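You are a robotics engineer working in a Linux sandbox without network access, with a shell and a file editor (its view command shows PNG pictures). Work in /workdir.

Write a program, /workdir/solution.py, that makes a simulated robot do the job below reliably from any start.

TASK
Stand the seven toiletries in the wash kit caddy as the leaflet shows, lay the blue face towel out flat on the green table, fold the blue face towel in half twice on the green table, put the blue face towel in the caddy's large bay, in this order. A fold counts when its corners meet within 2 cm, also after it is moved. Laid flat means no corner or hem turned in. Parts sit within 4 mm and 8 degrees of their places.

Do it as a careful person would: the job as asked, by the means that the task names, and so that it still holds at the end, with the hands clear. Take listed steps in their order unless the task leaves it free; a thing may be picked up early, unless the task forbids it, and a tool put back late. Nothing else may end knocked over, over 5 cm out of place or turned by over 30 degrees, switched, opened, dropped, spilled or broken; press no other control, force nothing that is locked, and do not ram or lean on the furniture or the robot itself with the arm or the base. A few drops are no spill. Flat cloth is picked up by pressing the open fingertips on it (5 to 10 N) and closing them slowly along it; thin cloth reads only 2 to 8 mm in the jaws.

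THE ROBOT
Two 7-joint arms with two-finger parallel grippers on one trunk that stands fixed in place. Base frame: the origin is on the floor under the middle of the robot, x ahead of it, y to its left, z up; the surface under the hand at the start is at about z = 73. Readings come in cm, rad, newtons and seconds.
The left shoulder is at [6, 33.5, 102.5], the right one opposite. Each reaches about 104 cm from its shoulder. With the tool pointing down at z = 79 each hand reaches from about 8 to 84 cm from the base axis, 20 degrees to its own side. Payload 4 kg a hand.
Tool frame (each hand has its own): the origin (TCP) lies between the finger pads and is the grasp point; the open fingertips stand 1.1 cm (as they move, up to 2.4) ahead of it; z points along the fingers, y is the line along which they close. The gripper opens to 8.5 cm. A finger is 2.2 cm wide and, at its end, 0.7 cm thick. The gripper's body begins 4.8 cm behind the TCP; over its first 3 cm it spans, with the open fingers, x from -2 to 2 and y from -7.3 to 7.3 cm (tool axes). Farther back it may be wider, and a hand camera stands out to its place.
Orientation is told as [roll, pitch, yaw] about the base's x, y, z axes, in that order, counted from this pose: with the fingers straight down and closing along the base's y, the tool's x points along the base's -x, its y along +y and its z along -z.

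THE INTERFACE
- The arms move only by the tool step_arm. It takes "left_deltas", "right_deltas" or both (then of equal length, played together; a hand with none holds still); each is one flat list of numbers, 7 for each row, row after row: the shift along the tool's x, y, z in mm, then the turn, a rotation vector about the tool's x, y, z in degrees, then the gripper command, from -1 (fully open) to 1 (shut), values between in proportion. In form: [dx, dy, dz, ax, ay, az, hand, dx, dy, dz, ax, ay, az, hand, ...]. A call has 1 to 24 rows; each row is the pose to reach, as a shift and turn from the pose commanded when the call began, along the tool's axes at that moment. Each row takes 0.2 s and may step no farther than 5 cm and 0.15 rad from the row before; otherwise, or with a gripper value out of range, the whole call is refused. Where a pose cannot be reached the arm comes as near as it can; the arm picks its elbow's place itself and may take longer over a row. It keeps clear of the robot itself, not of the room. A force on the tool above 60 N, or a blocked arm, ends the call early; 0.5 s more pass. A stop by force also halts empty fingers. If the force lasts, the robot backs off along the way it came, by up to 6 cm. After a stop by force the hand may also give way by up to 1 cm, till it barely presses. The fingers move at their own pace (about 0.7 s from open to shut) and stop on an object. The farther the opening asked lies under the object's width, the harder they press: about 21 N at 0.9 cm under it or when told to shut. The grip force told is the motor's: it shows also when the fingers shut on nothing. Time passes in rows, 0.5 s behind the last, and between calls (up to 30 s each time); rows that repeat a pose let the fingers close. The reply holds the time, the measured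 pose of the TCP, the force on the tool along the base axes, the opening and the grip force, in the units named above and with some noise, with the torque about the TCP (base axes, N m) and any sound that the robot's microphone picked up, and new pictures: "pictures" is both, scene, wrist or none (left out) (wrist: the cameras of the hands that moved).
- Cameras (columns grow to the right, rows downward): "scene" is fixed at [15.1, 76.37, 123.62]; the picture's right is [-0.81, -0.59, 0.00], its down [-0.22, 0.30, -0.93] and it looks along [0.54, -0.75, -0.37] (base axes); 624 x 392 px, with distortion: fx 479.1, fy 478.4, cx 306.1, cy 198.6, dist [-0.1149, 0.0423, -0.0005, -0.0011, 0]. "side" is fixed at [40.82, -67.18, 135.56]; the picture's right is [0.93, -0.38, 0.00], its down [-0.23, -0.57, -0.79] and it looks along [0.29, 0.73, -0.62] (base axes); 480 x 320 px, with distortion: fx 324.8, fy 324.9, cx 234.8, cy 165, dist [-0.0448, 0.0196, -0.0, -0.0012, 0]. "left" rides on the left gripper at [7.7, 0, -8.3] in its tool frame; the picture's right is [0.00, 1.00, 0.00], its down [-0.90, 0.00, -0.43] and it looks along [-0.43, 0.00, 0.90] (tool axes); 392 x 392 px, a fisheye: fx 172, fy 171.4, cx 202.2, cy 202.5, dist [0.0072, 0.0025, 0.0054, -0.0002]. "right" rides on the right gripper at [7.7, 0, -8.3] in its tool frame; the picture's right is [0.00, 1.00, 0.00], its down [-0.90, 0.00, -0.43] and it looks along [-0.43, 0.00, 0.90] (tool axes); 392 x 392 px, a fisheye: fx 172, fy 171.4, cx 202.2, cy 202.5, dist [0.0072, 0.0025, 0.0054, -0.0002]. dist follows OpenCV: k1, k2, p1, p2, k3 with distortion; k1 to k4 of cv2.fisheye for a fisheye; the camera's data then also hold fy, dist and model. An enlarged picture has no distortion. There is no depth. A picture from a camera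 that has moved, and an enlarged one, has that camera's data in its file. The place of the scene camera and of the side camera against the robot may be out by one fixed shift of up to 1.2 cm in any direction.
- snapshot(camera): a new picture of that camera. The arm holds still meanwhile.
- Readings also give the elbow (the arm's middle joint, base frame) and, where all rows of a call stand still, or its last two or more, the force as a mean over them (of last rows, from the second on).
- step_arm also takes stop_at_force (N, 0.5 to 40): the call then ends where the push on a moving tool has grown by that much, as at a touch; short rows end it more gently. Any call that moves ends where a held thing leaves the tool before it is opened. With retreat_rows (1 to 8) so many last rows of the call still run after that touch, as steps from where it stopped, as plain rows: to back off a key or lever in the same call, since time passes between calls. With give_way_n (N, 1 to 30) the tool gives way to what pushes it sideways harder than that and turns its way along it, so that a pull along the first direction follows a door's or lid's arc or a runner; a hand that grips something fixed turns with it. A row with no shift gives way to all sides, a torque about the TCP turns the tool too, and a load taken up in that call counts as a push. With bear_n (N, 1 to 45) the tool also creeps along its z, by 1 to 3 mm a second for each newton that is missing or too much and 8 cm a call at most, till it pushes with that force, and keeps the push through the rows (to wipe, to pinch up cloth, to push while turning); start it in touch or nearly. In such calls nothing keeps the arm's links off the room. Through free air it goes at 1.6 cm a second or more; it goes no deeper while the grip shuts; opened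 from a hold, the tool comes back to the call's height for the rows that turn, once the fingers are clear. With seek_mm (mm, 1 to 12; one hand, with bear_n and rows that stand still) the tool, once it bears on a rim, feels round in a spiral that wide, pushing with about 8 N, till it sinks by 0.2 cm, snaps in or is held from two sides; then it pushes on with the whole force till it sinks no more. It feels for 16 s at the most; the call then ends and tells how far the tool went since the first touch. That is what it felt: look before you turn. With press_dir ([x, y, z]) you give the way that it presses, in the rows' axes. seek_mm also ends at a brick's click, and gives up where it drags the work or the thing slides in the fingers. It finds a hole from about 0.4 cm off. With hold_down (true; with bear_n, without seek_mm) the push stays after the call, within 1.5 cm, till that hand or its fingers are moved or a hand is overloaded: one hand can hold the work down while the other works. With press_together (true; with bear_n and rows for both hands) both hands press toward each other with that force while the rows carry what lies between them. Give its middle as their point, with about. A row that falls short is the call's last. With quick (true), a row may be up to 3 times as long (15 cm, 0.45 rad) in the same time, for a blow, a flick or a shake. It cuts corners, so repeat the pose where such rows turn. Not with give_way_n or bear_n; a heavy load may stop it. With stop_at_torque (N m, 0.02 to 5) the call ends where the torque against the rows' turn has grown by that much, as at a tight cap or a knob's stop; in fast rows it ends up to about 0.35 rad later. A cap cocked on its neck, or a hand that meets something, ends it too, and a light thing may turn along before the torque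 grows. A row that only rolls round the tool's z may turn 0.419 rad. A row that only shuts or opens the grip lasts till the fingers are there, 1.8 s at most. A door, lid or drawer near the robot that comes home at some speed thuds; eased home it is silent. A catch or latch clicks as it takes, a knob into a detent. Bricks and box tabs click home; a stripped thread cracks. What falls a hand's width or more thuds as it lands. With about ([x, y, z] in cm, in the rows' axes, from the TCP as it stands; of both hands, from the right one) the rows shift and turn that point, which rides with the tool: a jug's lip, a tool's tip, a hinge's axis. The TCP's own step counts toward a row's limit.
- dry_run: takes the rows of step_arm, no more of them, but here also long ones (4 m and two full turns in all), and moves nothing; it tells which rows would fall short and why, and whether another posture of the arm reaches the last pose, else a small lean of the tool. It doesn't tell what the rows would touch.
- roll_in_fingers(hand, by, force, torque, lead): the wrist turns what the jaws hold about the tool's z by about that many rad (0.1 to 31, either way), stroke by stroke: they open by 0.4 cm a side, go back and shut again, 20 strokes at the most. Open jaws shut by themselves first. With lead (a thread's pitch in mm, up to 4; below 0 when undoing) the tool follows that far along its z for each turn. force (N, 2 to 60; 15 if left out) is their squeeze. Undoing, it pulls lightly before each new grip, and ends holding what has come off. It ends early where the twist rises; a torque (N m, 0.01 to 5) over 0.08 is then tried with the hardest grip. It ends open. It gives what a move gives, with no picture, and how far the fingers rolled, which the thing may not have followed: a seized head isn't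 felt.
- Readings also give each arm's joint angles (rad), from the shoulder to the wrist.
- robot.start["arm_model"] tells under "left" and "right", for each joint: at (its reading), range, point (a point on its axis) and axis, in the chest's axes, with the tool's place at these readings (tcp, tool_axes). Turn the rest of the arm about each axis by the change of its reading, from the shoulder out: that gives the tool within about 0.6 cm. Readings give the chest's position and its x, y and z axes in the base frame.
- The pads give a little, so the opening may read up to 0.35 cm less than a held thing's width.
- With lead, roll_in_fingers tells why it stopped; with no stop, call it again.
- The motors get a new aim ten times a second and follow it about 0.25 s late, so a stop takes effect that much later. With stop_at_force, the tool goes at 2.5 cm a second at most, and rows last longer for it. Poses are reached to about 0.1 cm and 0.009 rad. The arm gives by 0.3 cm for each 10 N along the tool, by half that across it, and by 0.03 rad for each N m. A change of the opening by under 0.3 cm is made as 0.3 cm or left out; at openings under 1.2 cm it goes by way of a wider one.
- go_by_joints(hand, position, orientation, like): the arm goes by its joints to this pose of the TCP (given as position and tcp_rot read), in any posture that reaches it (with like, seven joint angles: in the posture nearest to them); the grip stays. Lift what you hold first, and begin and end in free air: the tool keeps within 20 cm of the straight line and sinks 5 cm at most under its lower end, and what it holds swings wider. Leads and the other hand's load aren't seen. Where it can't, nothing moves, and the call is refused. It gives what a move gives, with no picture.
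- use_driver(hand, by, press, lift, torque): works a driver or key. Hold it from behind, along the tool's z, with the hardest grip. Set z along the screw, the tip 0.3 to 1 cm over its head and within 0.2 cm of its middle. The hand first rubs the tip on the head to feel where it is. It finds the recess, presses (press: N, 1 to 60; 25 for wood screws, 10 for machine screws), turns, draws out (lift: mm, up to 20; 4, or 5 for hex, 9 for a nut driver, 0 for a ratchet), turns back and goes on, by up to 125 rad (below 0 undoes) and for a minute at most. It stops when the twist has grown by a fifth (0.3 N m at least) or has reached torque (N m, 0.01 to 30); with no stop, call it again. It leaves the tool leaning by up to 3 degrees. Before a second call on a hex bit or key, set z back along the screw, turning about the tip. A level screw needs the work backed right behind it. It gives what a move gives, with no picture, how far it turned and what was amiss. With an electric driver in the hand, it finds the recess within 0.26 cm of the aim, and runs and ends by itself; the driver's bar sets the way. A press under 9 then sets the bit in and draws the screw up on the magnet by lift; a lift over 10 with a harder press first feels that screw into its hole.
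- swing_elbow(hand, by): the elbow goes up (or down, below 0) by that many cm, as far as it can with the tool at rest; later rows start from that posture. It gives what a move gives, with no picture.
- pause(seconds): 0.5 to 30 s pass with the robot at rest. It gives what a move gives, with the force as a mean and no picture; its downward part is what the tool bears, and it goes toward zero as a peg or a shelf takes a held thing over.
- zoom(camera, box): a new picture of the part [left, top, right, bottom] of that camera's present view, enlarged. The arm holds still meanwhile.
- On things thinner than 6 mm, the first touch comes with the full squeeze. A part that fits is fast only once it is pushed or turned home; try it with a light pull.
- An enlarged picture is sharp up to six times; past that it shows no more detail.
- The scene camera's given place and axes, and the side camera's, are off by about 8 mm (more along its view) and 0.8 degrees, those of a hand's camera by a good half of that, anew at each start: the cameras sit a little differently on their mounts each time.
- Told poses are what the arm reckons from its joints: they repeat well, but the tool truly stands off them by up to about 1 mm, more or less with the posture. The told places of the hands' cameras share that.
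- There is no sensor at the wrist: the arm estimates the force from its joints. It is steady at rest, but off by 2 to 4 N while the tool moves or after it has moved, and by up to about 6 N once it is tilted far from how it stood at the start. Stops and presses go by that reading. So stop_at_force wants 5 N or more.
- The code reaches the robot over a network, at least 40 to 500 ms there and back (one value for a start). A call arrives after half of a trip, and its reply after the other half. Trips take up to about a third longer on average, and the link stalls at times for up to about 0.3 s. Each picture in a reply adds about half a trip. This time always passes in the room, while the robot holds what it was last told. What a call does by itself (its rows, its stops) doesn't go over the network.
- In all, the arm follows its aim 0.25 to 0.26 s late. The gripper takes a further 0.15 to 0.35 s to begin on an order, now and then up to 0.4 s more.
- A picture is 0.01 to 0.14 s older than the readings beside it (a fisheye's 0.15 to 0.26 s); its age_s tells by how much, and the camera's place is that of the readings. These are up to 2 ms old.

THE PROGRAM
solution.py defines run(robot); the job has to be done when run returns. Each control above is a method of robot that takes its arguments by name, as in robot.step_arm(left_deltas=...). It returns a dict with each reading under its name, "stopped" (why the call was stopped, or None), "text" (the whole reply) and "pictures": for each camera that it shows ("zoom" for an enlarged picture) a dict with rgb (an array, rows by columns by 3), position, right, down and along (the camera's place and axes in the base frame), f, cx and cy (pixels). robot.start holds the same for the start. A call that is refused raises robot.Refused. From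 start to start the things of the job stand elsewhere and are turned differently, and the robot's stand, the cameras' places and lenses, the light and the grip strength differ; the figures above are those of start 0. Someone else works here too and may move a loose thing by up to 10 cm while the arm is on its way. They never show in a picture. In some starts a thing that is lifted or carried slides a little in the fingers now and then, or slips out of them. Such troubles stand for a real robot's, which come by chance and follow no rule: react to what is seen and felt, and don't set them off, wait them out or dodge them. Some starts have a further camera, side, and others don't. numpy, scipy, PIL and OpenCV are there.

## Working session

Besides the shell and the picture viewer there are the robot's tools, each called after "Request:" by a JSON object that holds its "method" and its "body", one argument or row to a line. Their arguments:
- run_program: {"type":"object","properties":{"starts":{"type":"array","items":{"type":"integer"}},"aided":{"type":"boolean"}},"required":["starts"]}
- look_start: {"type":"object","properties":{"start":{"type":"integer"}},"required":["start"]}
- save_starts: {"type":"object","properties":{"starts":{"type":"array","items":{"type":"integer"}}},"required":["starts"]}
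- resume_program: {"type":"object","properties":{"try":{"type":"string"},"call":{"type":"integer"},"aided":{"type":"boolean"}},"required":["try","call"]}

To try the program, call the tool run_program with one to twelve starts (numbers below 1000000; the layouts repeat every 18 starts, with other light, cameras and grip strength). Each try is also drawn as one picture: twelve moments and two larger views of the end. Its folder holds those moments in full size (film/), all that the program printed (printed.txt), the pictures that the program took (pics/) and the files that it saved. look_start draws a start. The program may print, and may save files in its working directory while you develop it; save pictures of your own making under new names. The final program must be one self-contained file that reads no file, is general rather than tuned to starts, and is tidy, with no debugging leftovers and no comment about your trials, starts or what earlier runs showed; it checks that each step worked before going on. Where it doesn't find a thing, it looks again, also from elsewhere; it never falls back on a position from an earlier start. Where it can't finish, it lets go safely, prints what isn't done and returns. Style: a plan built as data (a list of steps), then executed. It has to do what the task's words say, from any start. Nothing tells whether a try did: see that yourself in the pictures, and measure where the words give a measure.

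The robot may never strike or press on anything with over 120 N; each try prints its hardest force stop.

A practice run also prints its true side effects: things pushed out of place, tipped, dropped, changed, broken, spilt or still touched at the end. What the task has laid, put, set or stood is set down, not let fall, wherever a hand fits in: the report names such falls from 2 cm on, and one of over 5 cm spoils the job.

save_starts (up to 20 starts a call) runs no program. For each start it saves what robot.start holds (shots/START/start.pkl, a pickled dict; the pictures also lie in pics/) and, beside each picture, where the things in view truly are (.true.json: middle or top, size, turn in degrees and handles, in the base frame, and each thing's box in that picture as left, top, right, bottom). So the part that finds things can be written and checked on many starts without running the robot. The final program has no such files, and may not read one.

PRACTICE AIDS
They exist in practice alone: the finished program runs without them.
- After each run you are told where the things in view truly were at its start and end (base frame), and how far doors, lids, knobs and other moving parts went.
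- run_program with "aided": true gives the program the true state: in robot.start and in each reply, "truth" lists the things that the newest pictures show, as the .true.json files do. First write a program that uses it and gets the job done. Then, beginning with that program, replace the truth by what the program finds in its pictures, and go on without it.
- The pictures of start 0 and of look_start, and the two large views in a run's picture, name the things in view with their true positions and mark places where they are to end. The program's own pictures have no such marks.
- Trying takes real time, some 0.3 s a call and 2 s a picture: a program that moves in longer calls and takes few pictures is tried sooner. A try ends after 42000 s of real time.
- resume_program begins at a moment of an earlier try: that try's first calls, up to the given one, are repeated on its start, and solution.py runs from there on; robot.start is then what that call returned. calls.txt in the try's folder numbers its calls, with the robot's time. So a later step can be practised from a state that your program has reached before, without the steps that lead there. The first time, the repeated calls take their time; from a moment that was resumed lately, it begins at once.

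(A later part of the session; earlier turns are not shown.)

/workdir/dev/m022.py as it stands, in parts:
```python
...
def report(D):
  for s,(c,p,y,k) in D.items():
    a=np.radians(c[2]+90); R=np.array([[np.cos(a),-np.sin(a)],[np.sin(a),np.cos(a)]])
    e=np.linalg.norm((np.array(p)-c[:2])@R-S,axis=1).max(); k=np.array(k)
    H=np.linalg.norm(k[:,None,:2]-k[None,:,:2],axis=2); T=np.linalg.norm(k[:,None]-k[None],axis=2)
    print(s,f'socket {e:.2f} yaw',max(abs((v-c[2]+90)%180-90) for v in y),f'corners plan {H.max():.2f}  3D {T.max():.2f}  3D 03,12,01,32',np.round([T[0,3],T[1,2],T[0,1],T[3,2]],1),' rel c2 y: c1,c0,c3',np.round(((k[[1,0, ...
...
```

Request:
{"method": "run_program", "body": {
  "starts": [374,375,376,377,378,379,380,381,382,383,384,385]
}}

```text
start 374: the program ran to its end; ended at 737 s after 412 calls; force stops 0; side effects: none; picture: runs/030_start374/film.png
truly, at the start (base frame, cm): wash kit caddy middle [62.3, -31.4, 74.2], turned -84.0 degrees; shampoo bottle middle [63.0, -46.4, 77.4], turned -129.0 degrees; cologne bottle middle [37.8, -42.1, 77.4], turned -38.0 degrees; mouthwash bottle middle [54.7, -46.5, 76.9], turned -90.0 degrees; lotion bottle middle [47.2, -48.5, 77.0], turned -78.0 degrees; soap box middle [43.2, -40.9, 76.6], turned -88.0 degrees; toothpaste box middle [42.2, -26.6, 78.2], turned -71.0 degrees; talc box middle [43.3, -14.2, 76.8], turned -74.0 degrees; blue face towel middle [61.1, 1.4, 74.8], its own corners [[60.8, 4.1, 73.3], [50.3, -5.6, 75.0], [62.6, -10.8, 73.3], [71.9, 11.3, 73.3]], 42% lying open; green table top [69.7, 17.0, 73.0], turned -90.0 degrees; caddy's large bay top [67.1, -30.9, 73.4], turned -84.0 degrees; red plug middle [49.2, -57.2, 73.5], turned 0.0 degrees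; orange plug middle [44.6, -57.2, 73.5], turned 0.0 degrees; green plug middle [40.2, -57.1, 73.6], turned 0.0 degrees; price block middle [41.2, 15.0, 75.0], turned -90.0 degrees; blue plug middle [53.7, -68.6, 73.6], turned 0.0 degrees
truly, at the end (base frame, cm): wash kit caddy middle [62.3, -31.4, 74.2], turned -84.0 degrees; shampoo bottle middle [54.7, -25.5, 77.8], turned -159.0 degrees; cologne bottle middle [55.2, -30.1, 77.8], turned 35.0 degrees; mouthwash bottle middle [55.7, -34.5, 77.3], turned -59.0 degrees; lotion bottle middle [56.1, -38.9, 77.4], turned -77.0 degrees; soap box middle [49.8, -27.2, 77.0], turned 95.0 degrees; toothpaste box middle [50.4, -33.3, 78.6], turned -84.0 degrees; talc box middle [50.9, -38.8, 77.2], turned -84.0 degrees; blue face towel middle [67.1, -30.8, 74.8], its own corners [[73.7, -38.6, 74.8], [73.6, -38.1, 74.1], [73.3, -37.5, 73.7], [73.8, -37.3, 75.6]], 26% lying open; green table top [69.7, 17.0, 73.0], turned -90.0 degrees; caddy's large bay top [67.1, -30.9, 73.4], turned -84.0 degrees; orange plug middle [44.6, -57.2, 73.5], turned 0.0 degrees; blue plug middle [53.7, -68.6, 73.6], turned 0.0 degrees; wash kit leaflet middle [91.0, -29.1, 86.3], turned -91.0 degrees; green plug middle [40.2, -57.1, 73.6], turned 0.0 degrees; red lead middle [49.2, -70.4, 73.3]
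all steps are done

start 375: the program ran to its end; ended at 653 s after 432 calls; force stops 0; side effects: none; picture: runs/030_start375/film.png
truly, at the start (base frame, cm): wash kit caddy middle [63.6, -19.8, 74.2], turned -90.0 degrees; shampoo bottle middle [44.2, -37.2, 77.4], turned 152.0 degrees; cologne bottle middle [53.1, -33.8, 77.4], turned -17.0 degrees; mouthwash bottle middle [58.9, -34.1, 76.9], turned -23.0 degrees; lotion bottle middle [69.9, -34.0, 77.0], turned -171.0 degrees; soap box middle [44.1, -8.4, 76.6], turned -68.0 degrees; toothpaste box middle [43.3, 5.6, 78.2], turned 28.0 degrees; talc box middle [43.9, -0.5, 76.8], turned 169.0 degrees; blue face towel middle [60.7, 12.1, 74.8], its own corners [[59.9, 13.9, 73.3], [51.7, 7.4, 75.4], [69.7, 1.1, 73.3], [66.8, 26.3, 73.6]], 44% lying open; green table top [69.7, 27.0, 73.0], turned -90.0 degrees; caddy's large bay top [68.4, -19.8, 73.4], turned -90.0 degrees; price block middle [41.2, 25.0, 75.0], turned -90.0 degrees; orange plug middle [44.6, -47.2, 73.5], turned 0.0 degrees; red plug middle [49.2, -47.2, 73.5], turned 0.0 degrees; green plug middle [40.2, -47.1, 73.6], turned 0.0 degrees; yellow t-shirt middle [56.9, 48.0, 75.2], its own corners (two of the hem, then the upper outer ends) [[51.9, 45.6, 73.3], [57.3, 48.6, 73.2], [60.1, 41.8, 73.1], [52.5, 59.5, 73.1]], the middle of its top edge [61.4, 51.5, 73.2], 22% lying open
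truly, at the end (base frame, cm): wash kit caddy middle [63.6, -19.8, 74.2], turned -90.0 degrees; shampoo bottle middle [56.6, -13.2, 77.8], turned 169.0 degrees; cologne bottle middle [56.7, -17.7, 77.8], turned -75.0 degrees; mouthwash bottle middle [56.7, -22.2, 77.3], turned -20.0 degrees; lotion bottle middle [56.8, -26.8, 77.4], turned -169.0 degrees; soap box middle [51.5, -14.2, 77.0], turned -90.0 degrees; toothpaste box middle [51.5, -20.6, 78.6], turned 90.0 degrees; talc box middle [51.5, -25.9, 77.2], turned 91.0 degrees; blue face towel middle [69.0, -19.7, 74.8], its own corners [[75.1, -27.8, 74.5], [75.3, -27.2, 74.1], [75.1, -26.5, 73.7], [75.0, -26.3, 75.9]], 26% lying open; green table top [69.7, 27.0, 73.0], turned -90.0 degrees; caddy's large bay top [68.4, -19.8, 73.4], turned -90.0 degrees; red plug middle [49.2, -47.2, 73.5], turned 0.0 degrees; blue plug middle [53.7, -58.6, 73.6], turned 0.0 degrees; wash kit leaflet middle [91.1, -13.1, 86.3], turned -90.0 degrees; green plug middle [40.2, -47.1, 73.6], turned 0.0 degrees; yellow t-shirt middle [56.9, 48.0, 75.2], its own corners (two of the hem, then the upper outer ends) [[51.9, 45.6, 73.3], [57.3, 48.6, 73.2], [60.1, 41.8, 73.1], [52.5, 59.5, 73.1]], the middle of its top edge [61.4, 51.5, 73.2], 22% lying open
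lay the towel out flat: the check failed
all steps are done

start 376: the program ran to its end; ended at 701 s after 460 calls; force stops 0; side effects: none; picture: runs/030_start376/film.png
truly, at the start (base frame, cm): wash kit caddy middle [63.7, -26.0, 74.2], turned -89.0 degrees; shampoo bottle middle [42.2, -27.5, 77.4], turned 37.0 degrees; cologne bottle middle [48.6, -40.3, 77.4], turned 114.0 degrees; mouthwash bottle middle [59.6, -40.8, 76.9], turned -61.0 degrees; lotion bottle middle [70.3, -40.3, 77.0], turned 5.0 degrees; soap box middle [42.3, -16.4, 76.6], turned 85.0 degrees; toothpaste box middle [40.8, -33.6, 78.2], turned 6.0 degrees; talc box middle [46.6, 1.3, 76.8], turned 51.0 degrees; blue face towel middle [62.4, 3.3, 74.8], its own corners [[61.7, 6.0, 73.3], [52.0, -4.2, 75.0], [64.9, -8.7, 73.3], [72.3, 14.2, 73.3]], 42% lying open; green table top [69.7, 22.0, 73.0], turned -90.0 degrees; caddy's large bay top [68.5, -25.9, 73.4], turned -89.0 degrees; price block middle [41.2, 20.0, 75.0], turned -90.0 degrees; orange plug middle [44.6, -52.2, 73.5], turned 0.0 degrees; red plug middle [49.2, -52.2, 73.5], turned 0.0 degrees; green plug middle [40.2, -52.1, 73.6], turned 0.0 degrees
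truly, at the end (base frame, cm): wash kit caddy middle [63.7, -26.0, 74.2], turned -89.0 degrees; shampoo bottle middle [56.7, -19.5, 77.8], turned 16.0 degrees; cologne bottle middle [56.8, -24.0, 77.8], turned 125.0 degrees; mouthwash bottle middle [56.9, -28.5, 77.3], turned -58.0 degrees; lotion bottle middle [56.9, -32.9, 77.4], turned 8.0 degrees; soap box middle [51.5, -20.6, 77.0], turned 91.0 degrees; toothpaste box middle [51.5, -26.8, 78.6], turned 91.0 degrees; talc box middle [51.7, -32.2, 77.2], turned 91.0 degrees; blue face towel middle [69.0, -25.8, 74.7], its own corners [[75.2, -33.4, 74.7], [75.4, -33.2, 74.2], [75.5, -32.7, 73.7], [75.0, -32.0, 75.6]], 26% lying open; green table top [69.7, 22.0, 73.0], turned -90.0 degrees; caddy's large bay top [68.5, -25.9, 73.4], turned -89.0 degrees; red plug middle [49.2, -52.2, 73.5], turned 0.0 degrees; orange plug middle [44.6, -52.2, 73.5], turned 0.0 degrees; blue plug middle [53.7, -63.6, 73.6], turned 0.0 degrees; wash kit leaflet middle [91.5, -22.6, 86.3], turned -86.0 degrees; green plug middle [40.2, -52.1, 73.6], turned 0.0 degrees
stand the cologne bottle in the caddy: the cologne bottle slipped out of the fingers
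lay the towel out flat: the check failed
all steps are done

start 377: the program ran to its end; ended at 631 s after 413 calls; force stops 0; side effects: none; picture: runs/030_start377/film.png
truly, at the start (base frame, cm): wash kit caddy middle [63.8, -21.6, 74.2], turned -90.0 degrees; shampoo bottle middle [56.5, -36.6, 77.4], turned 20.0 degrees; cologne bottle middle [67.0, -38.2, 77.4], turned -80.0 degrees; mouthwash bottle middle [49.2, -36.7, 76.9], turned 108.0 degrees; lotion bottle middle [40.0, -28.8, 77.0], turned 52.0 degrees; soap box middle [43.5, -19.6, 76.6], turned -162.0 degrees; toothpaste box middle [38.7, -12.3, 78.2], turned -129.0 degrees; talc box middle [42.3, -36.1, 76.8], turned 139.0 degrees; blue face towel middle [57.6, 12.8, 74.8], its own corners [[56.6, 14.1, 73.3], [48.4, 7.2, 75.2], [66.1, 1.6, 73.3], [64.0, 26.6, 73.4]], 42% lying open; green table top [69.7, 27.0, 73.0], turned -90.0 degrees; caddy's large bay top [68.6, -21.5, 73.4], turned -90.0 degrees; price block middle [41.2, 25.0, 75.0], turned -90.0 degrees; red plug middle [49.2, -47.2, 73.5], turned 0.0 degrees; orange plug middle [44.6, -47.2, 73.5], turned 0.0 degrees; green plug middle [40.2, -47.1, 73.6], turned 0.0 degrees; yellow t-shirt middle [56.9, 48.0, 75.2], its own corners (two of the hem, then the upper outer ends) [[51.9, 45.6, 73.3], [57.3, 48.6, 73.2], [60.1, 41.8, 73.1], [52.5, 59.5, 73.1]], the middle of its top edge [61.4, 51.5, 73.2], 22% lying open
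truly, at the end (base frame, cm): wash kit caddy middle [63.8, -21.6, 74.2], turned -90.0 degrees; shampoo bottle middle [57.0, -15.0, 77.8], turned -30.0 degrees; cologne bottle middle [56.9, -19.5, 77.8], turned -78.0 degrees; mouthwash bottle middle [56.9, -24.1, 77.3], turned 65.0 degrees; lotion bottle middle [57.0, -28.4, 77.4], turned 70.0 degrees; soap box middle [51.6, -15.9, 77.0], turned -90.0 degrees; toothpaste box middle [51.7, -22.2, 78.6], turned -89.0 degrees; talc box middle [51.7, -27.7, 77.2], turned -89.0 degrees; blue face towel middle [68.3, -21.8, 74.7], its own corners [[74.2, -29.9, 74.5], [74.0, -30.0, 73.8], [74.3, -28.7, 73.7], [74.8, -28.3, 75.4]], 26% lying open; green table top [69.7, 27.0, 73.0], turned -90.0 degrees; caddy's large bay top [68.6, -21.5, 73.4], turned -90.0 degrees; red plug middle [49.2, -47.2, 73.5], turned 0.0 degrees; orange plug middle [44.6, -47.2, 73.5], turned 0.0 degrees; blue plug middle [53.7, -58.6, 73.6], turned 0.0 degrees; wash kit leaflet middle [91.5, -18.1, 86.3], turned -94.0 degrees; green plug middle [40.2, -47.1, 73.6], turned 0.0 degrees
all steps are done

start 378: the program ran to its end; ended at 865 s after 571 calls; force stops 0; side effects: none; picture: runs/030_start378/film.png
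truly, at the start (base frame, cm): wash kit caddy middle [68.3, -17.0, 74.2], turned -90.0 degrees; shampoo bottle middle [42.0, -16.0, 77.4], turned -10.0 degrees; cologne bottle middle [73.1, -32.0, 77.4], turned 170.0 degrees; mouthwash bottle middle [41.9, -29.3, 76.9], turned -152.0 degrees; lotion bottle middle [61.0, -31.8, 77.0], turned 88.0 degrees; soap box middle [48.8, -13.9, 76.6], turned -121.0 degrees; toothpaste box middle [51.0, -31.6, 78.2], turned -32.0 degrees; talc box middle [51.5, 11.9, 76.8], turned 148.0 degrees; blue face towel middle [67.7, 12.7, 74.7], its own corners [[66.6, 15.3, 73.3], [58.6, 10.3, 76.1], [74.8, 0.6, 73.3], [75.7, 25.5, 73.6]], 44% lying open; green table top [74.7, 32.0, 73.0], turned -90.0 degrees; caddy's large bay top [73.1, -17.0, 73.4], turned -90.0 degrees; orange plug middle [49.6, -42.2, 73.5], turned 0.0 degrees; red plug middle [54.2, -42.2, 73.5], turned 0.0 degrees; green plug middle [45.2, -42.1, 73.6], turned 0.0 degrees; price block middle [46.2, 30.0, 75.0], turned -90.0 degrees; blue plug middle [58.7, -53.5, 73.6], turned 0.0 degrees
truly, at the end (base frame, cm): wash kit caddy middle [68.3, -17.0, 74.2], turned -90.0 degrees; shampoo bottle middle [61.4, -10.4, 77.8], turned 21.0 degrees; cologne bottle middle [61.4, -14.9, 77.8], turned 172.0 degrees; mouthwash bottle middle [61.5, -19.4, 77.3], turned -180.0 degrees; lotion bottle middle [61.4, -23.8, 77.4], turned 60.0 degrees; soap box middle [56.2, -11.4, 77.0], turned -90.0 degrees; toothpaste box middle [56.1, -17.6, 78.6], turned 90.0 degrees; talc box middle [56.2, -23.0, 77.2], turned -90.0 degrees; blue face towel middle [72.9, -17.1, 74.8], its own corners [[79.7, -24.2, 74.6], [79.7, -23.7, 74.2], [79.6, -23.3, 73.7], [79.6, -22.9,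 75.9]], 26% lying open; green table top [74.7, 32.0, 73.0], turned -90.0 degrees; caddy's large bay top [73.1, -17.0, 73.4], turned -90.0 degrees; red plug middle [54.2, -42.2, 73.5], turned 0.0 degrees; wash kit leaflet middle [94.3, -13.4, 86.3], turned -92.0 degrees; orange plug middle [49.6, -42.2, 73.5], turned 0.0 degrees; blue plug middle [58.7, -53.5, 73.6], turned 0.0 degrees; green plug middle [45.2, -42.1, 73.6], turned 0.0 degrees
stand the talc box in the caddy: the talc box slipped out of the fingers
stand the toothpaste box in the caddy: the toothpaste box slipped out of the fingers
lay the towel out flat: the check failed
all steps are done

start 379: the program ran to its end; ended at 730 s after 437 calls; force stops 0; side effects: none; picture: runs/030_start379/film.png
truly, at the start (base frame, cm): wash kit caddy middle [58.5, -25.0, 74.2], turned -88.0 degrees; shampoo bottle middle [43.1, -8.9, 77.4], turned 22.0 degrees; cologne bottle middle [40.9, -37.6, 77.4], turned -180.0 degrees; mouthwash bottle middle [32.7, -29.9, 76.9], turned 74.0 degrees; lotion bottle middle [62.6, -39.0, 77.0], turned -101.0 degrees; soap box middle [36.2, -21.7, 76.6], turned 105.0 degrees; toothpaste box middle [39.1, -33.3, 78.2], turned 0.0 degrees; talc box middle [36.3, -10.1, 76.8], turned 173.0 degrees; blue face towel middle [56.9, 11.9, 74.8], its own corners [[56.1, 13.5, 73.3], [47.5, 7.4, 75.3], [64.4, 0.3, 73.3], [64.8, 24.4, 73.5]], 41% lying open; green table top [64.7, 27.0, 73.0], turned -90.0 degrees; caddy's large bay top [63.3, -24.8, 73.4], turned -88.0 degrees; red plug middle [44.2, -47.2, 73.5], turned 0.0 degrees; orange plug middle [39.6, -47.2, 73.5], turned 0.0 degrees; green plug middle [35.2, -47.1, 73.6], turned 0.0 degrees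; price block middle [36.2, 25.0, 75.0], turned -90.0 degrees; blue plug middle [48.7, -58.6, 73.6], turned 0.0 degrees
truly, at the end (base frame, cm): wash kit caddy middle [58.5, -25.0, 74.2], turned -88.0 degrees; shampoo bottle middle [51.3, -18.6, 77.8], turned 71.0 degrees; cologne bottle middle [51.4, -23.1, 77.8], turned 176.0 degrees; mouthwash bottle middle [51.7, -27.6, 77.3], turned 56.0 degrees; lotion bottle middle [51.9, -32.1, 77.4], turned -105.0 degrees; soap box middle [46.2, -19.8, 77.0], turned 92.0 degrees; toothpaste box middle [46.5, -25.9, 78.6], turned 92.0 degrees; talc box middle [46.6, -31.4, 77.2], turned -88.0 degrees; blue face towel middle [63.6, -25.2, 74.7], its own corners [[69.7, -32.8, 74.7], [70.0, -33.1, 74.0], [70.0, -32.2, 73.7], [69.7, -31.6, 75.6]], 26% lying open; green table top [64.7, 27.0, 73.0], turned -90.0 degrees; caddy's large bay top [63.3, -24.8, 73.4], turned -88.0 degrees; red plug middle [44.2, -47.2, 73.5], turned 0.0 degrees; blue plug middle [48.7, -58.6, 73.6], turned 0.0 degrees; orange plug middle [39.6, -47.2, 73.5], turned 0.0 degrees; yellow t-shirt middle [51.9, 48.0, 75.2], its own corners (two of the hem, then the upper outer ends) [[46.9, 45.7, 73.3], [52.3, 48.6, 73.2], [55.1, 41.8, 73.1], [47.5, 59.5, 73.1]], the middle of its top edge [56.4, 51.5, 73.2], 22% lying open; wash kit leaflet middle [84.6, -19.5, 86.3], turned -90.0 degrees
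lay the towel out flat: the check failed
all steps are done

start 380: the program ran to its end; ended at 620 s after 413 calls; force stops 0; side effects: none; picture: runs/030_start380/film.png
truly, at the start (base frame, cm): wash kit caddy middle [57.4, -16.0, 74.2], turned -89.0 degrees; shampoo bottle middle [40.8, -1.1, 77.4], turned 1.0 degrees; cologne bottle middle [39.0, -16.7, 77.4], turned 36.0 degrees; mouthwash bottle middle [64.3, -30.3, 76.9], turned -156.0 degrees; lotion bottle middle [37.6, -29.9, 77.0], turned -138.0 degrees; soap box middle [37.1, -9.7, 76.6], turned -42.0 degrees; toothpaste box middle [41.5, 5.9, 78.2], turned -48.0 degrees; talc box middle [37.5, -23.3, 76.8], turned 70.0 degrees; blue face towel middle [53.6, 15.2, 74.7], its own corners [[52.5, 16.9, 73.3], [43.3, 11.5, 75.1], [60.1, 2.4, 73.3], [63.2, 27.4, 73.5]], 44% lying open; green table top [64.7, 32.0, 73.0], turned -90.0 degrees; caddy's large bay top [62.2, -15.9, 73.4], turned -89.0 degrees; price block middle [36.2, 30.0, 75.0], turned -90.0 degrees; red plug middle [44.2, -42.2, 73.5], turned 0.0 degrees; orange plug middle [39.6, -42.2, 73.5], turned 0.0 degrees; green plug middle [35.2, -42.1, 73.6], turned 0.0 degrees; wash kit leaflet middle [84.8, -13.8, 86.3], turned -89.0 degrees
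truly, at the end (base frame, cm): wash kit caddy middle [57.4, -16.0, 74.2], turned -89.0 degrees; shampoo bottle middle [50.4, -9.5, 77.8], turned 5.0 degrees; cologne bottle middle [50.4, -14.0, 77.8], turned 16.0 degrees; mouthwash bottle middle [50.6, -18.5, 77.3], turned -153.0 degrees; lotion bottle middle [50.6, -22.9, 77.4], turned -135.0 degrees; soap box middle [45.2, -10.6, 77.0], turned 91.0 degrees; toothpaste box middle [45.3, -16.8, 78.6], turned -89.0 degrees; talc box middle [45.4, -22.2, 77.2], turned 91.0 degrees; blue face towel middle [62.5, -16.0, 74.7], its own corners [[68.7, -23.7, 74.6], [69.0, -23.3, 74.1], [68.8, -22.7, 73.7], [68.5, -22.3, 75.8]], 26% lying open; green table top [64.7, 32.0, 73.0], turned -90.0 degrees; caddy's large bay top [62.2, -15.9, 73.4], turned -89.0 degrees; red plug middle [44.2, -42.2, 73.5], turned 0.0 degrees; orange plug middle [39.6, -42.2, 73.5], turned 0.0 degrees; blue plug middle [48.7, -53.5, 73.6], turned 0.0 degrees; wash kit leaflet middle [84.8, -13.8, 86.3], turned -89.0 degrees; yellow t-shirt middle [51.9, 53.0, 75.2], its own corners (two of the hem, then the upper outer ends) [[46.8, 50.7, 73.3], [52.3, 53.6, 73.2], [55.1, 46.8, 73.1], [47.5, 64.5, 73.1]], the middle of its top edge [56.4, 56.5, 73.2], 22% lying open
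lay the towel out flat: the check failed
all steps are done

start 381: the program ran to its end; ended at 732 s after 403 calls; force stops 0; side effects: none; picture: runs/030_start381/film.png
truly, at the start (base frame, cm): wash kit caddy middle [58.4, -29.1, 74.2], turned -93.0 degrees; shampoo bottle middle [68.4, -43.4, 77.4], turned -44.0 degrees; cologne bottle middle [44.8, -13.1, 77.4], turned 26.0 degrees; mouthwash bottle middle [38.1, -22.8, 76.9], turned -10.0 degrees; lotion bottle middle [32.4, -44.2, 77.0], turned -16.0 degrees; soap box middle [33.1, -13.0, 76.6], turned 93.0 degrees; toothpaste box middle [34.6, -36.3, 78.2], turned -118.0 degrees; talc box middle [40.7, 2.2, 76.8], turned -25.0 degrees; blue face towel middle [59.9, 7.0, 74.7], its own corners [[59.0, 8.7, 73.3], [49.3, 3.5, 74.7], [66.5, -6.6, 73.3], [70.2, 18.6, 73.5]], 46% lying open; green table top [64.7, 22.0, 73.0], turned -90.0 degrees; caddy's large bay top [63.2, -29.4, 73.4], turned -93.0 degrees; price block middle [36.2, 20.0, 75.0], turned -90.0 degrees; red plug middle [44.2, -52.2, 73.5], turned 0.0 degrees; orange plug middle [39.6, -52.2, 73.5], turned 0.0 degrees; green plug middle [35.2, -52.1, 73.6], turned 0.0 degrees
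truly, at the end (base frame, cm): wash kit caddy middle [58.5, -29.1, 74.2], turned -93.0 degrees; shampoo bottle middle [52.0, -22.2, 77.8], turned -45.0 degrees; cologne bottle middle [51.6, -26.6, 77.8], turned 25.0 degrees; mouthwash bottle middle [51.4, -31.0, 77.3], turned -10.0 degrees; lotion bottle middle [51.2, -35.4, 77.4], turned -18.0 degrees; soap box middle [46.7, -22.7, 77.0], turned 87.0 degrees; toothpaste box middle [46.4, -29.0, 78.6], turned -93.0 degrees; talc box middle [46.0, -34.3, 77.2], turned 87.0 degrees; blue face towel middle [63.5, -29.2, 74.7], its own corners [[68.9, -37.6, 74.6], [69.5, -36.8, 74.2], [69.4, -36.3, 73.7], [69.3, -36.0, 75.8]], 26% lying open; green table top [64.7, 22.0, 73.0], turned -90.0 degrees; caddy's large bay top [63.2, -29.4, 73.4], turned -93.0 degrees; red plug middle [44.2, -52.2, 73.5], turned 0.0 degrees; blue plug middle [48.7, -63.6, 73.6], turned 0.0 degrees; orange plug middle [39.6, -52.2, 73.5], turned 0.0 degrees; green plug middle [35.2, -52.1, 73.6], turned 0.0 degrees; red lead middle [44.2, -65.4, 73.3]
all steps are done

start 382: the program ran to its end; ended at 651 s after 428 calls; force stops 0; side effects: none; picture: runs/030_start382/film.png
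truly, at the start (base frame, cm): wash kit caddy middle [63.4, -25.8, 74.2], turned -93.0 degrees; shampoo bottle middle [44.3, -26.0, 77.4], turned 79.0 degrees; cologne bottle middle [38.0, -29.1, 77.4], turned -10.0 degrees; mouthwash bottle middle [73.7, -42.8, 76.9], turned 171.0 degrees; lotion bottle middle [50.5, -39.9, 77.0], turned -23.0 degrees; soap box middle [41.3, -14.3, 76.6], turned -92.0 degrees; toothpaste box middle [41.9, -38.9, 78.2], turned -3.0 degrees; talc box middle [46.0, 1.6, 76.8], turned -122.0 degrees; blue face towel middle [59.4, 6.2, 74.7], its own corners [[58.2, 8.5, 73.3], [49.3, 1.5, 76.8], [62.3, -6.4, 73.3], [70.0, 17.3, 73.5]], 43% lying open; green table top [69.7, 22.0, 73.0], turned -90.0 degrees; caddy's large bay top [68.2, -26.1, 73.4], turned -93.0 degrees; red plug middle [49.2, -52.2, 73.5], turned 0.0 degrees; orange plug middle [44.6, -52.2, 73.5], turned 0.0 degrees; green plug middle [40.2, -52.1, 73.6], turned 0.0 degrees; price block middle [41.2, 20.0, 75.0], turned -90.0 degrees; blue plug middle [53.7, -63.6, 73.6], turned 0.0 degrees
truly, at the end (base frame, cm): wash kit caddy middle [63.5, -25.8, 74.2], turned -93.0 degrees; shampoo bottle middle [57.0, -18.8, 77.8], turned 100.0 degrees; cologne bottle middle [56.8, -23.4, 77.8], turned -12.0 degrees; mouthwash bottle middle [56.4, -27.8, 77.3], turned 170.0 degrees; lotion bottle middle [56.2, -32.3, 77.4], turned -54.0 degrees; soap box middle [51.7, -19.6, 77.0], turned -93.0 degrees; toothpaste box middle [51.3, -25.8, 78.6], turned 87.0 degrees; talc box middle [51.0, -31.1, 77.2], turned -93.0 degrees; blue face towel middle [68.1, -27.2, 74.9], its own corners [[73.8, -35.1, 74.8], [73.9, -34.7, 74.3], [73.8, -34.8, 73.7], [73.3, -34.1, 75.6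]], 25% lying open; green table top [69.7, 22.0, 73.0], turned -90.0 degrees; caddy's large bay top [68.3, -26.1, 73.4], turned -93.0 degrees; red plug middle [49.2, -52.2, 73.5], turned 0.0 degrees; blue plug middle [53.7, -63.6, 73.6], turned 0.0 degrees; green plug middle [40.2, -52.1, 73.6], turned 0.0 degrees; red lead middle [49.2, -65.4, 73.3]; wash kit leaflet middle [91.6, -19.9, 86.3], turned -90.0 degrees
lay the towel out flat: the check failed
all steps are done

start 383: the program ran to its end; ended at 746 s after 486 calls; force stops 0; side effects: none; picture: runs/030_start383/film.png
truly, at the start (base frame, cm): wash kit caddy middle [58.3, -27.0, 74.2], turned -90.0 degrees; shampoo bottle middle [36.6, -33.6, 77.4], turned -1.0 degrees; cologne bottle middle [44.3, -41.9, 77.4], turned 39.0 degrees; mouthwash bottle middle [67.0, -42.8, 76.9], turned 49.0 degrees; lotion bottle middle [37.2, -41.4, 77.0], turned -69.0 degrees; soap box middle [35.0, -5.3, 76.6], turned 148.0 degrees; toothpaste box middle [36.0, -16.1, 78.2], turned -170.0 degrees; talc box middle [50.7, -42.9, 76.8], turned 161.0 degrees; blue face towel middle [52.0, 4.5, 74.8], its own corners [[51.5, 6.2, 73.3], [43.2, 0.3, 75.7], [60.4, -6.6, 73.3], [57.8, 18.4, 73.5]], 43% lying open; green table top [64.7, 22.0, 73.0], turned -90.0 degrees; caddy's large bay top [63.1, -27.0, 73.4], turned -90.0 degrees; red plug middle [44.2, -52.2, 73.5], turned 0.0 degrees; orange plug middle [39.6, -52.2, 73.5], turned 0.0 degrees; price block middle [36.2, 20.0, 75.0], turned -90.0 degrees; green plug middle [35.2, -52.1, 73.6], turned 0.0 degrees; blue plug middle [48.7, -63.5, 73.6], turned 0.0 degrees
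truly, at the end (base frame, cm): wash kit caddy middle [58.3, -27.0, 74.2], turned -90.0 degrees; shampoo bottle middle [51.3, -20.4, 77.8], turned 9.0 degrees; cologne bottle middle [51.3, -25.0, 77.8], turned -5.0 degrees; mouthwash bottle middle [51.4, -29.4, 77.3], turned 50.0 degrees; lotion bottle middle [51.4, -33.8, 77.4], turned -67.0 degrees; soap box middle [46.1, -21.5, 77.0], turned -90.0 degrees; toothpaste box middle [46.1, -27.5, 78.6], turned -90.0 degrees; talc box middle [46.2, -33.0, 77.2], turned -90.0 degrees; blue face towel middle [63.1, -26.8, 74.9], its own corners [[69.1, -34.9, 74.3], [68.8, -34.1, 74.0], [69.3, -33.6, 73.7], [69.3, -33.6, 75.8]], 26% lying open; green table top [64.7, 22.0, 73.0], turned -90.0 degrees; caddy's large bay top [63.1, -27.0, 73.4], turned -90.0 degrees; red plug middle [44.2, -52.2, 73.5], turned 0.0 degrees; orange plug middle [39.6, -52.2, 73.5], turned 0.0 degrees; blue plug middle [48.7, -63.5, 73.6], turned 0.0 degrees; wash kit leaflet middle [84.8, -23.7, 86.3], turned -89.0 degrees; green plug middle [35.2, -52.1, 73.6], turned 0.0 degrees
lay the towel out flat: the check failed
lay the towel out flat: the check failed
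lay the towel out flat: the check failed
all steps are done

start 384: the program ran to its end; ended at 648 s after 399 calls; force stops 0; side effects: none; picture: runs/030_start384/film.png
truly, at the start (base frame, cm): wash kit caddy middle [63.3, -32.0, 74.2], turned -90.0 degrees; shampoo bottle middle [44.3, -32.8, 77.4], turned -42.0 degrees; cologne bottle middle [39.4, -41.2, 77.4], turned 7.0 degrees; mouthwash bottle middle [71.7, -45.9, 76.9], turned 12.0 degrees; lotion bottle middle [45.2, -43.7, 77.0], turned -156.0 degrees; soap box middle [45.2, -11.3, 76.6], turned 144.0 degrees; toothpaste box middle [43.0, -17.0, 78.2], turned -163.0 degrees; talc box middle [43.0, -21.8, 76.8], turned 161.0 degrees; blue face towel middle [61.6, 0.7, 74.6], its own corners [[60.7, 2.2, 73.3], [52.3, -3.8, 75.3], [69.8, -10.9, 73.3], [69.3, 14.8, 73.5]], 45% lying open; green table top [69.7, 17.0, 73.0], turned -90.0 degrees; caddy's large bay top [68.1, -32.0, 73.4], turned -90.0 degrees; price block middle [41.2, 15.0, 75.0], turned -90.0 degrees; orange plug middle [44.6, -57.2, 73.5], turned 0.0 degrees; green plug middle [40.2, -57.1, 73.6], turned 0.0 degrees; red plug middle [49.2, -57.2, 73.5], turned 0.0 degrees
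truly, at the end (base frame, cm): wash kit caddy middle [63.3, -32.0, 74.2], turned -90.0 degrees; shampoo bottle middle [56.4, -25.4, 77.8], turned -40.0 degrees; cologne bottle middle [56.4, -29.9, 77.8], turned -21.0 degrees; mouthwash bottle middle [56.4, -34.4, 77.3], turned 14.0 degrees; lotion bottle middle [56.3, -38.8, 77.4], turned -139.0 degrees; soap box middle [51.3, -26.3, 77.0], turned -90.0 degrees; toothpaste box middle [51.2, -32.6, 78.6], turned -90.0 degrees; talc box middle [51.2, -37.9, 77.2], turned -90.0 degrees; blue face towel middle [68.1, -31.9, 74.9], its own corners [[74.5, -39.3, 74.7], [73.4, -39.9, 73.9], [74.3, -39.0, 73.7], [74.4, -38.7, 75.6]], 26% lying open; green table top [69.7, 17.0, 73.0], turned -90.0 degrees; caddy's large bay top [68.1, -32.0, 73.4], turned -90.0 degrees; red plug middle [49.2, -57.2, 73.5], turned 0.0 degrees; orange plug middle [44.6, -57.2, 73.5], turned 0.0 degrees; blue plug middle [53.7, -68.6, 73.6], turned 0.0 degrees; wash kit leaflet middle [89.5, -28.8, 86.3], turned -92.0 degrees; green plug middle [40.2, -57.1, 73.6], turned 0.0 degrees
all steps are done

start 385: the program ran to its end; ended at 1214 s after 766 calls; force stops 0; side effects: none; picture: runs/030_start385/film.png
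truly, at the start (base frame, cm): wash kit caddy middle [53.3, -22.0, 74.2], turned -90.0 degrees; shampoo bottle middle [49.2, -36.3, 77.4], turned -49.0 degrees; cologne bottle middle [32.7, -12.3, 77.4], turned 33.0 degrees; mouthwash bottle middle [27.9, -31.3, 76.9], turned 169.0 degrees; lotion bottle middle [35.5, -37.4, 77.0], turned -63.0 degrees; soap box middle [34.1, -29.9, 76.6], turned -82.0 degrees; toothpaste box middle [33.5, -18.9, 78.2], turned 113.0 degrees; talc box middle [33.1, 7.1, 76.8], turned 122.0 degrees; blue face towel middle [45.9, 9.2, 74.7], its own corners [[44.8, 10.5, 73.4], [36.7, 3.6, 75.1], [54.8, -1.8, 73.3], [52.9, 23.4, 73.5]], 44% lying open; green table top [59.7, 27.0, 73.0], turned -90.0 degrees; caddy's large bay top [58.1, -22.0, 73.4], turned -90.0 degrees; price block middle [31.2, 25.0, 75.0], turned -90.0 degrees; red plug middle [39.2, -47.2, 73.5], turned 0.0 degrees; orange plug middle [34.6, -47.2, 73.5], turned 0.0 degrees; green plug middle [30.2, -47.1, 73.6], turned 0.0 degrees; wash kit leaflet middle [80.5, -19.0, 86.3], turned -89.0 degrees
truly, at the end (base frame, cm): wash kit caddy middle [53.3, -22.0, 74.2], turned -90.0 degrees; shampoo bottle middle [46.4, -15.4, 77.8], turned -47.0 degrees; cologne bottle middle [59.8, -23.2, 77.8], turned -101.0 degrees; mouthwash bottle middle [46.3, -24.5, 77.3], turned -114.0 degrees; lotion bottle middle [46.4, -28.7, 77.4], turned -61.0 degrees; soap box middle [41.1, -16.4, 77.0], turned 90.0 degrees; toothpaste box middle [41.2, -22.6, 78.6], turned 90.0 degrees; talc box middle [41.1, -28.1, 77.2], turned 90.0 degrees; blue face towel middle [58.3, -0.9, 74.3], its own corners [[65.1, -8.2, 74.9], [65.2, -7.6, 74.0], [65.2, -7.3, 73.3], [64.8, -7.1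, 75.5]], 27% lying open; green table top [59.7, 27.0, 73.0], turned -90.0 degrees; caddy's large bay top [58.1, -22.0, 73.4], turned -90.0 degrees; wash kit leaflet middle [80.5, -19.0, 86.3], turned -89.0 degrees; price block middle [31.2, 25.0, 75.0], turned -90.0 degrees; red plug middle [39.2, -47.2, 73.5], turned 0.0 degrees; yellow t-shirt middle [46.9, 48.0, 75.2], its own corners (two of the hem, then the upper outer ends) [[41.9, 45.7, 73.3], [47.3, 48.6, 73.2], [50.1, 41.8, 73.1], [42.5, 59.5, 73.1]], the middle of its top edge [51.4, 51.5, 73.2], 22% lying open; orange plug middle [34.6, -47.2, 73.5], turned 0.0 degrees
stand the cologne bottle in the caddy: the cologne bottle slipped out of the fingers
stand the cologne bottle in the caddy: there is no room to take the cologne bottle
stand the cologne bottle in the caddy: the cologne bottle slipped out of the fingers
stand the cologne bottle in the caddy: the cologne bottle was not found
stand the talc box in the caddy: the talc box slipped out of the fingers
stand the cologne bottle in the caddy: there is no room to take the cologne bottle
stand the cologne bottle in the caddy: there is no room to take the cologne bottle
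stand the cologne bottle in the caddy: there is no room to take the cologne bottle
stand the cologne bottle in the caddy: there is no room to take the cologne bottle
lay the towel out flat: the check failed
put the towel in the large bay: the large bay is not free
put the towel in the large bay: the large bay is not free
put the towel in the large bay: the large bay is not free
put the towel in the large bay: the large bay is not free
not done: stand the cologne bottle in the caddy
not done: put the towel in the large bay
not done: make the towel's corners meet in the bay
```

```bash
cd /workdir
cat > dev/m030.py <<'E'
from m022 import report
D={
374:((62.3,-31.4,-84),[(54.7,-25.5),(55.2,-30.1),(55.7,-34.5),(56.1,-38.9),(49.8,-27.2),(50.4,-33.3),(50.9,-38.8)],(95,-84,-84),[[73.7,-38.6,74.8],[73.6,-38.1,74.1],[73.3,-37.5,73.7],[73.8,-37.3,75.6]]),
375:((63.6,-19.8,-90),[(56.6,-13.2),(56.7,-17.7),(56.7,-22.2),(56.8,-26.8),(51.5,-14.2),(51.5,-20.6),(51.5,-25.9)],(-90,90,91),[[75.1,-27.8,74.5],[75.3,-27.2,74.1],[75.1,-26.5,73.7],[75.0,-26.3,75.9]]),
376:((63.7,-26,-89),[(56.7,-19.5),(56.8,-24.0),(56.9,-28.5),(56.9,-32.9),(51.5,-20.6),(51.5,-26.8),(51.7,-32.2)],(91,91,91),[[75.2,-33.4,74.7],[75.4,-33.2,74.2],[75.5,-32.7,73.7],[75.0,-32.0,75.6]]),
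377:((63.8,-21.6,-90),[(57.0,-15.0),(56.9,-19.5),(56.9,-24.1),(57.0,-28.4),(51.6,-15.9),(51.7,-22.2),(51.7,-27.7)],(-90,-89,-89),[[74.2,-29.9,74.5],[74.0,-30.0,73.8],[74.3,-28.7,73.7],[74.8,-28.3,75.4]]),
378:((68.3,-17,-90),[(61.4,-10.4),(61.4,-14.9),(61.5,-19.4),(61.4,-23.8),(56.2,-11.4),(56.1,-17.6),(56.2,-23.0)],(-90,90,-90),[[79.7,-24.2,74.6],[79.7,-23.7,74.2],[79.6,-23.3,73.7],[79.6,-22.9,75.9]]),
379:((58.5,-25,-88),[(51.3,-18.6),(51.4,-23.1),(51.7,-27.6),(51.9,-32.1),(46.2,-19.8),(46.5,-25.9),(46.6,-31.4)],(92,92,-88),[[69.7,-32.8,74.7],[70.0,-33.1,74.0],[70.0,-32.2,73.7],[69.7,-31.6,75.6]]),
380:((57.4,-16,-89),[(50.4,-9.5),(50.4,-14.0),(50.6,-18.5),(50.6,-22.9),(45.2,-10.6),(45.3,-16.8),(45.4,-22.2)],(91,-89,91),[[68.7,-23.7,74.6],[69.0,-23.3,74.1],[68.8,-22.7,73.7],[68.5,-22.3,75.8]]),
381:((58.5,-29.1,-93),[(52.0,-22.2),(51.6,-26.6),(51.4,-31.0),(51.2,-35.4),(46.7,-22.7),(46.4,-29.0),(46.0,-34.3)],(87,-93,87),[[68.9,-37.6,74.6],[69.5,-36.8,74.2],[69.4,-36.3,73.7],[69.3,-36.0,75.8]]),
382:((63.5,-25.8,-93),[(57.0,-18.8),(56.8,-23.4),(56.4,-27.8),(56.2,-32.3),(51.7,-19.6),(51.3,-25.8),(51.0,-31.1)],(-93,87,-93),[[73.8,-35.1,74.8],[73.9,-34.7,74.3],[73.8,-34.8,73.7],[73.3,-34.1,75.6]]),
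383:((58.3,-27,-90),[(51.3,-20.4),(51.3,-25.0),(51.4,-29.4),(51.4,-33.8),(46.1,-21.5),(46.1,-27.5),(46.2,-33.0)],(-90,-90,-90),[[69.1,-34.9,74.3],[68.8,-34.1,74.0],[69.3,-33.6,73.7],[69.3,-33.6,75.8]]),
384:((63.3,-32,-90),[(56.4,-25.4),(56.4,-29.9),(56.4,-34.4),(56.3,-38.8),(51.3,-26.3),(51.2,-32.6),(51.2,-37.9)],(-90,-90,-90),[[74.5,-39.3,74.7],[73.4,-39.9,73.9],[74.3,-39.0,73.7],[74.4,-38.7,75.6]]),
}
report(D)
E
cd dev; python3 m030.py | cut -c1-60; cd ..; ls runs/030_start385 runs/030_start385/pics | head -20; ls runs/030_start385/pics | wc -l; head -c 1500 runs/030_start385/calls.txt
```

```text
374 socket 0.17 yaw 1 corners plan 1.30  3D 1.97  3D 03,12,0
375 socket 0.22 yaw 1 corners plan 1.50  3D 2.21  3D 03,12,0
376 socket 0.11 yaw 0 corners plan 1.41  3D 2.09  3D 03,12,0
377 socket 0.14 yaw 1 corners plan 1.88  3D 2.47  3D 03,12,0
378 socket 0.10 yaw 0 corners plan 1.30  3D 2.24  3D 03,12,0
379 socket 0.14 yaw 0 corners plan 1.53  3D 2.21  3D 03,12,0
380 socket 0.07 yaw 0 corners plan 1.41  3D 2.16  3D 03,12,0
381 socket 0.19 yaw 0 corners plan 1.65  3D 2.12  3D 03,12,0
382 socket 0.12 yaw 0 corners plan 1.12  3D 2.09  3D 03,12,0
383 socket 0.14 yaw 0 corners plan 1.32  3D 2.10  3D 03,12,0
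384 socket 0.14 yaw 0 corners plan 1.56  3D 2.31  3D 03,12,0
runs/030_start385:
calls.txt
film
film.png
pics
printed.txt
solution.py

runs/030_start385/pics:
000_left.json
000_left.png
000_right.json
000_right.png
000_scene.json
000_scene.png
000_side.json
000_side.png
005_zoom.json
005_zoom.png
008_zoom.json
354
1 4.7 s go_by_joints
2 7.0 s step_arm
3 8.1 s pause
4 8.2 s zoom
5 10.5 s step_arm
6 11.7 s pause
7 11.8 s zoom
8 14.1 s step_arm
9 15.2 s pause
10 15.3 s zoom
11 17.6 s step_arm
12 18.7 s pause
13 18.8 s zoom
14 19.9 s step_arm
15 23.1 s step_arm
16 24.2 s pause
17 24.4 s zoom
18 27.6 s step_arm
19 28.8 s pause
20 28.9 s zoom
21 31.9 s step_arm
22 45.4 s go_by_joints
23 56.2 s go_by_joints
24 57.1 s step_arm
25 58.2 s pause
26 58.4 s zoom
27 61.0 s step_arm
28 62.1 s pause
29 62.3 s zoom
30 64.8 s step_arm
31 65.9 s pause
32 66.0 s zoom
33 66.9 s step_arm
34 69.7 s step_arm
35 70.8 s pause
36 70.9 s zoom
37 72.9 s step_arm
38 80.9 s go_by_joints
39 82.7 s step_arm
40 83.8 s pause
41 83.9 s zoom
42 85.7 s step_arm
43 86.8 s pause
44 87.0 s zoom
45 88.8 s step_arm
46 89.9 s pause
47 90.1 s zoom
48 94.6 s step_arm
49 95.7 s pause
50 95.8 s zoom
51 97.2 s step_arm
52 107.0 s go_by_joints
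53 108.1 s step_arm
54 108.9 s step_arm
55 110.0 s pause
56 110.1 s zoom
57 112.1 s step_arm
58 113.2 s pause
59 113.3 s zoom
60 116.5 s step_arm
61 117.5 s step_arm
62 119.5 s step_arm
63 120.6 s pause
64 120.8 s zoom
65 124.5 s step_arm
66 125.3 s step_arm
67 126.4 s pause
68 126.6 s zoom
69 128.7 s step_arm
70 129.7 s step_arm
71 130.8 s step_arm
72 131.8 s step_arm
73 132.9 s pause
74 133.0 s zoom
75 134.5 s step_arm
76 135.6 s step_arm
77 136.6 s step_arm
78 137.6 s step_arm
79 139.6 s step_arm
80 142.4 s step_arm
81 143.7 s step_arm
82 145.3 s step_arm
83 146.3 s step_arm
84 147.3 s step_a
```

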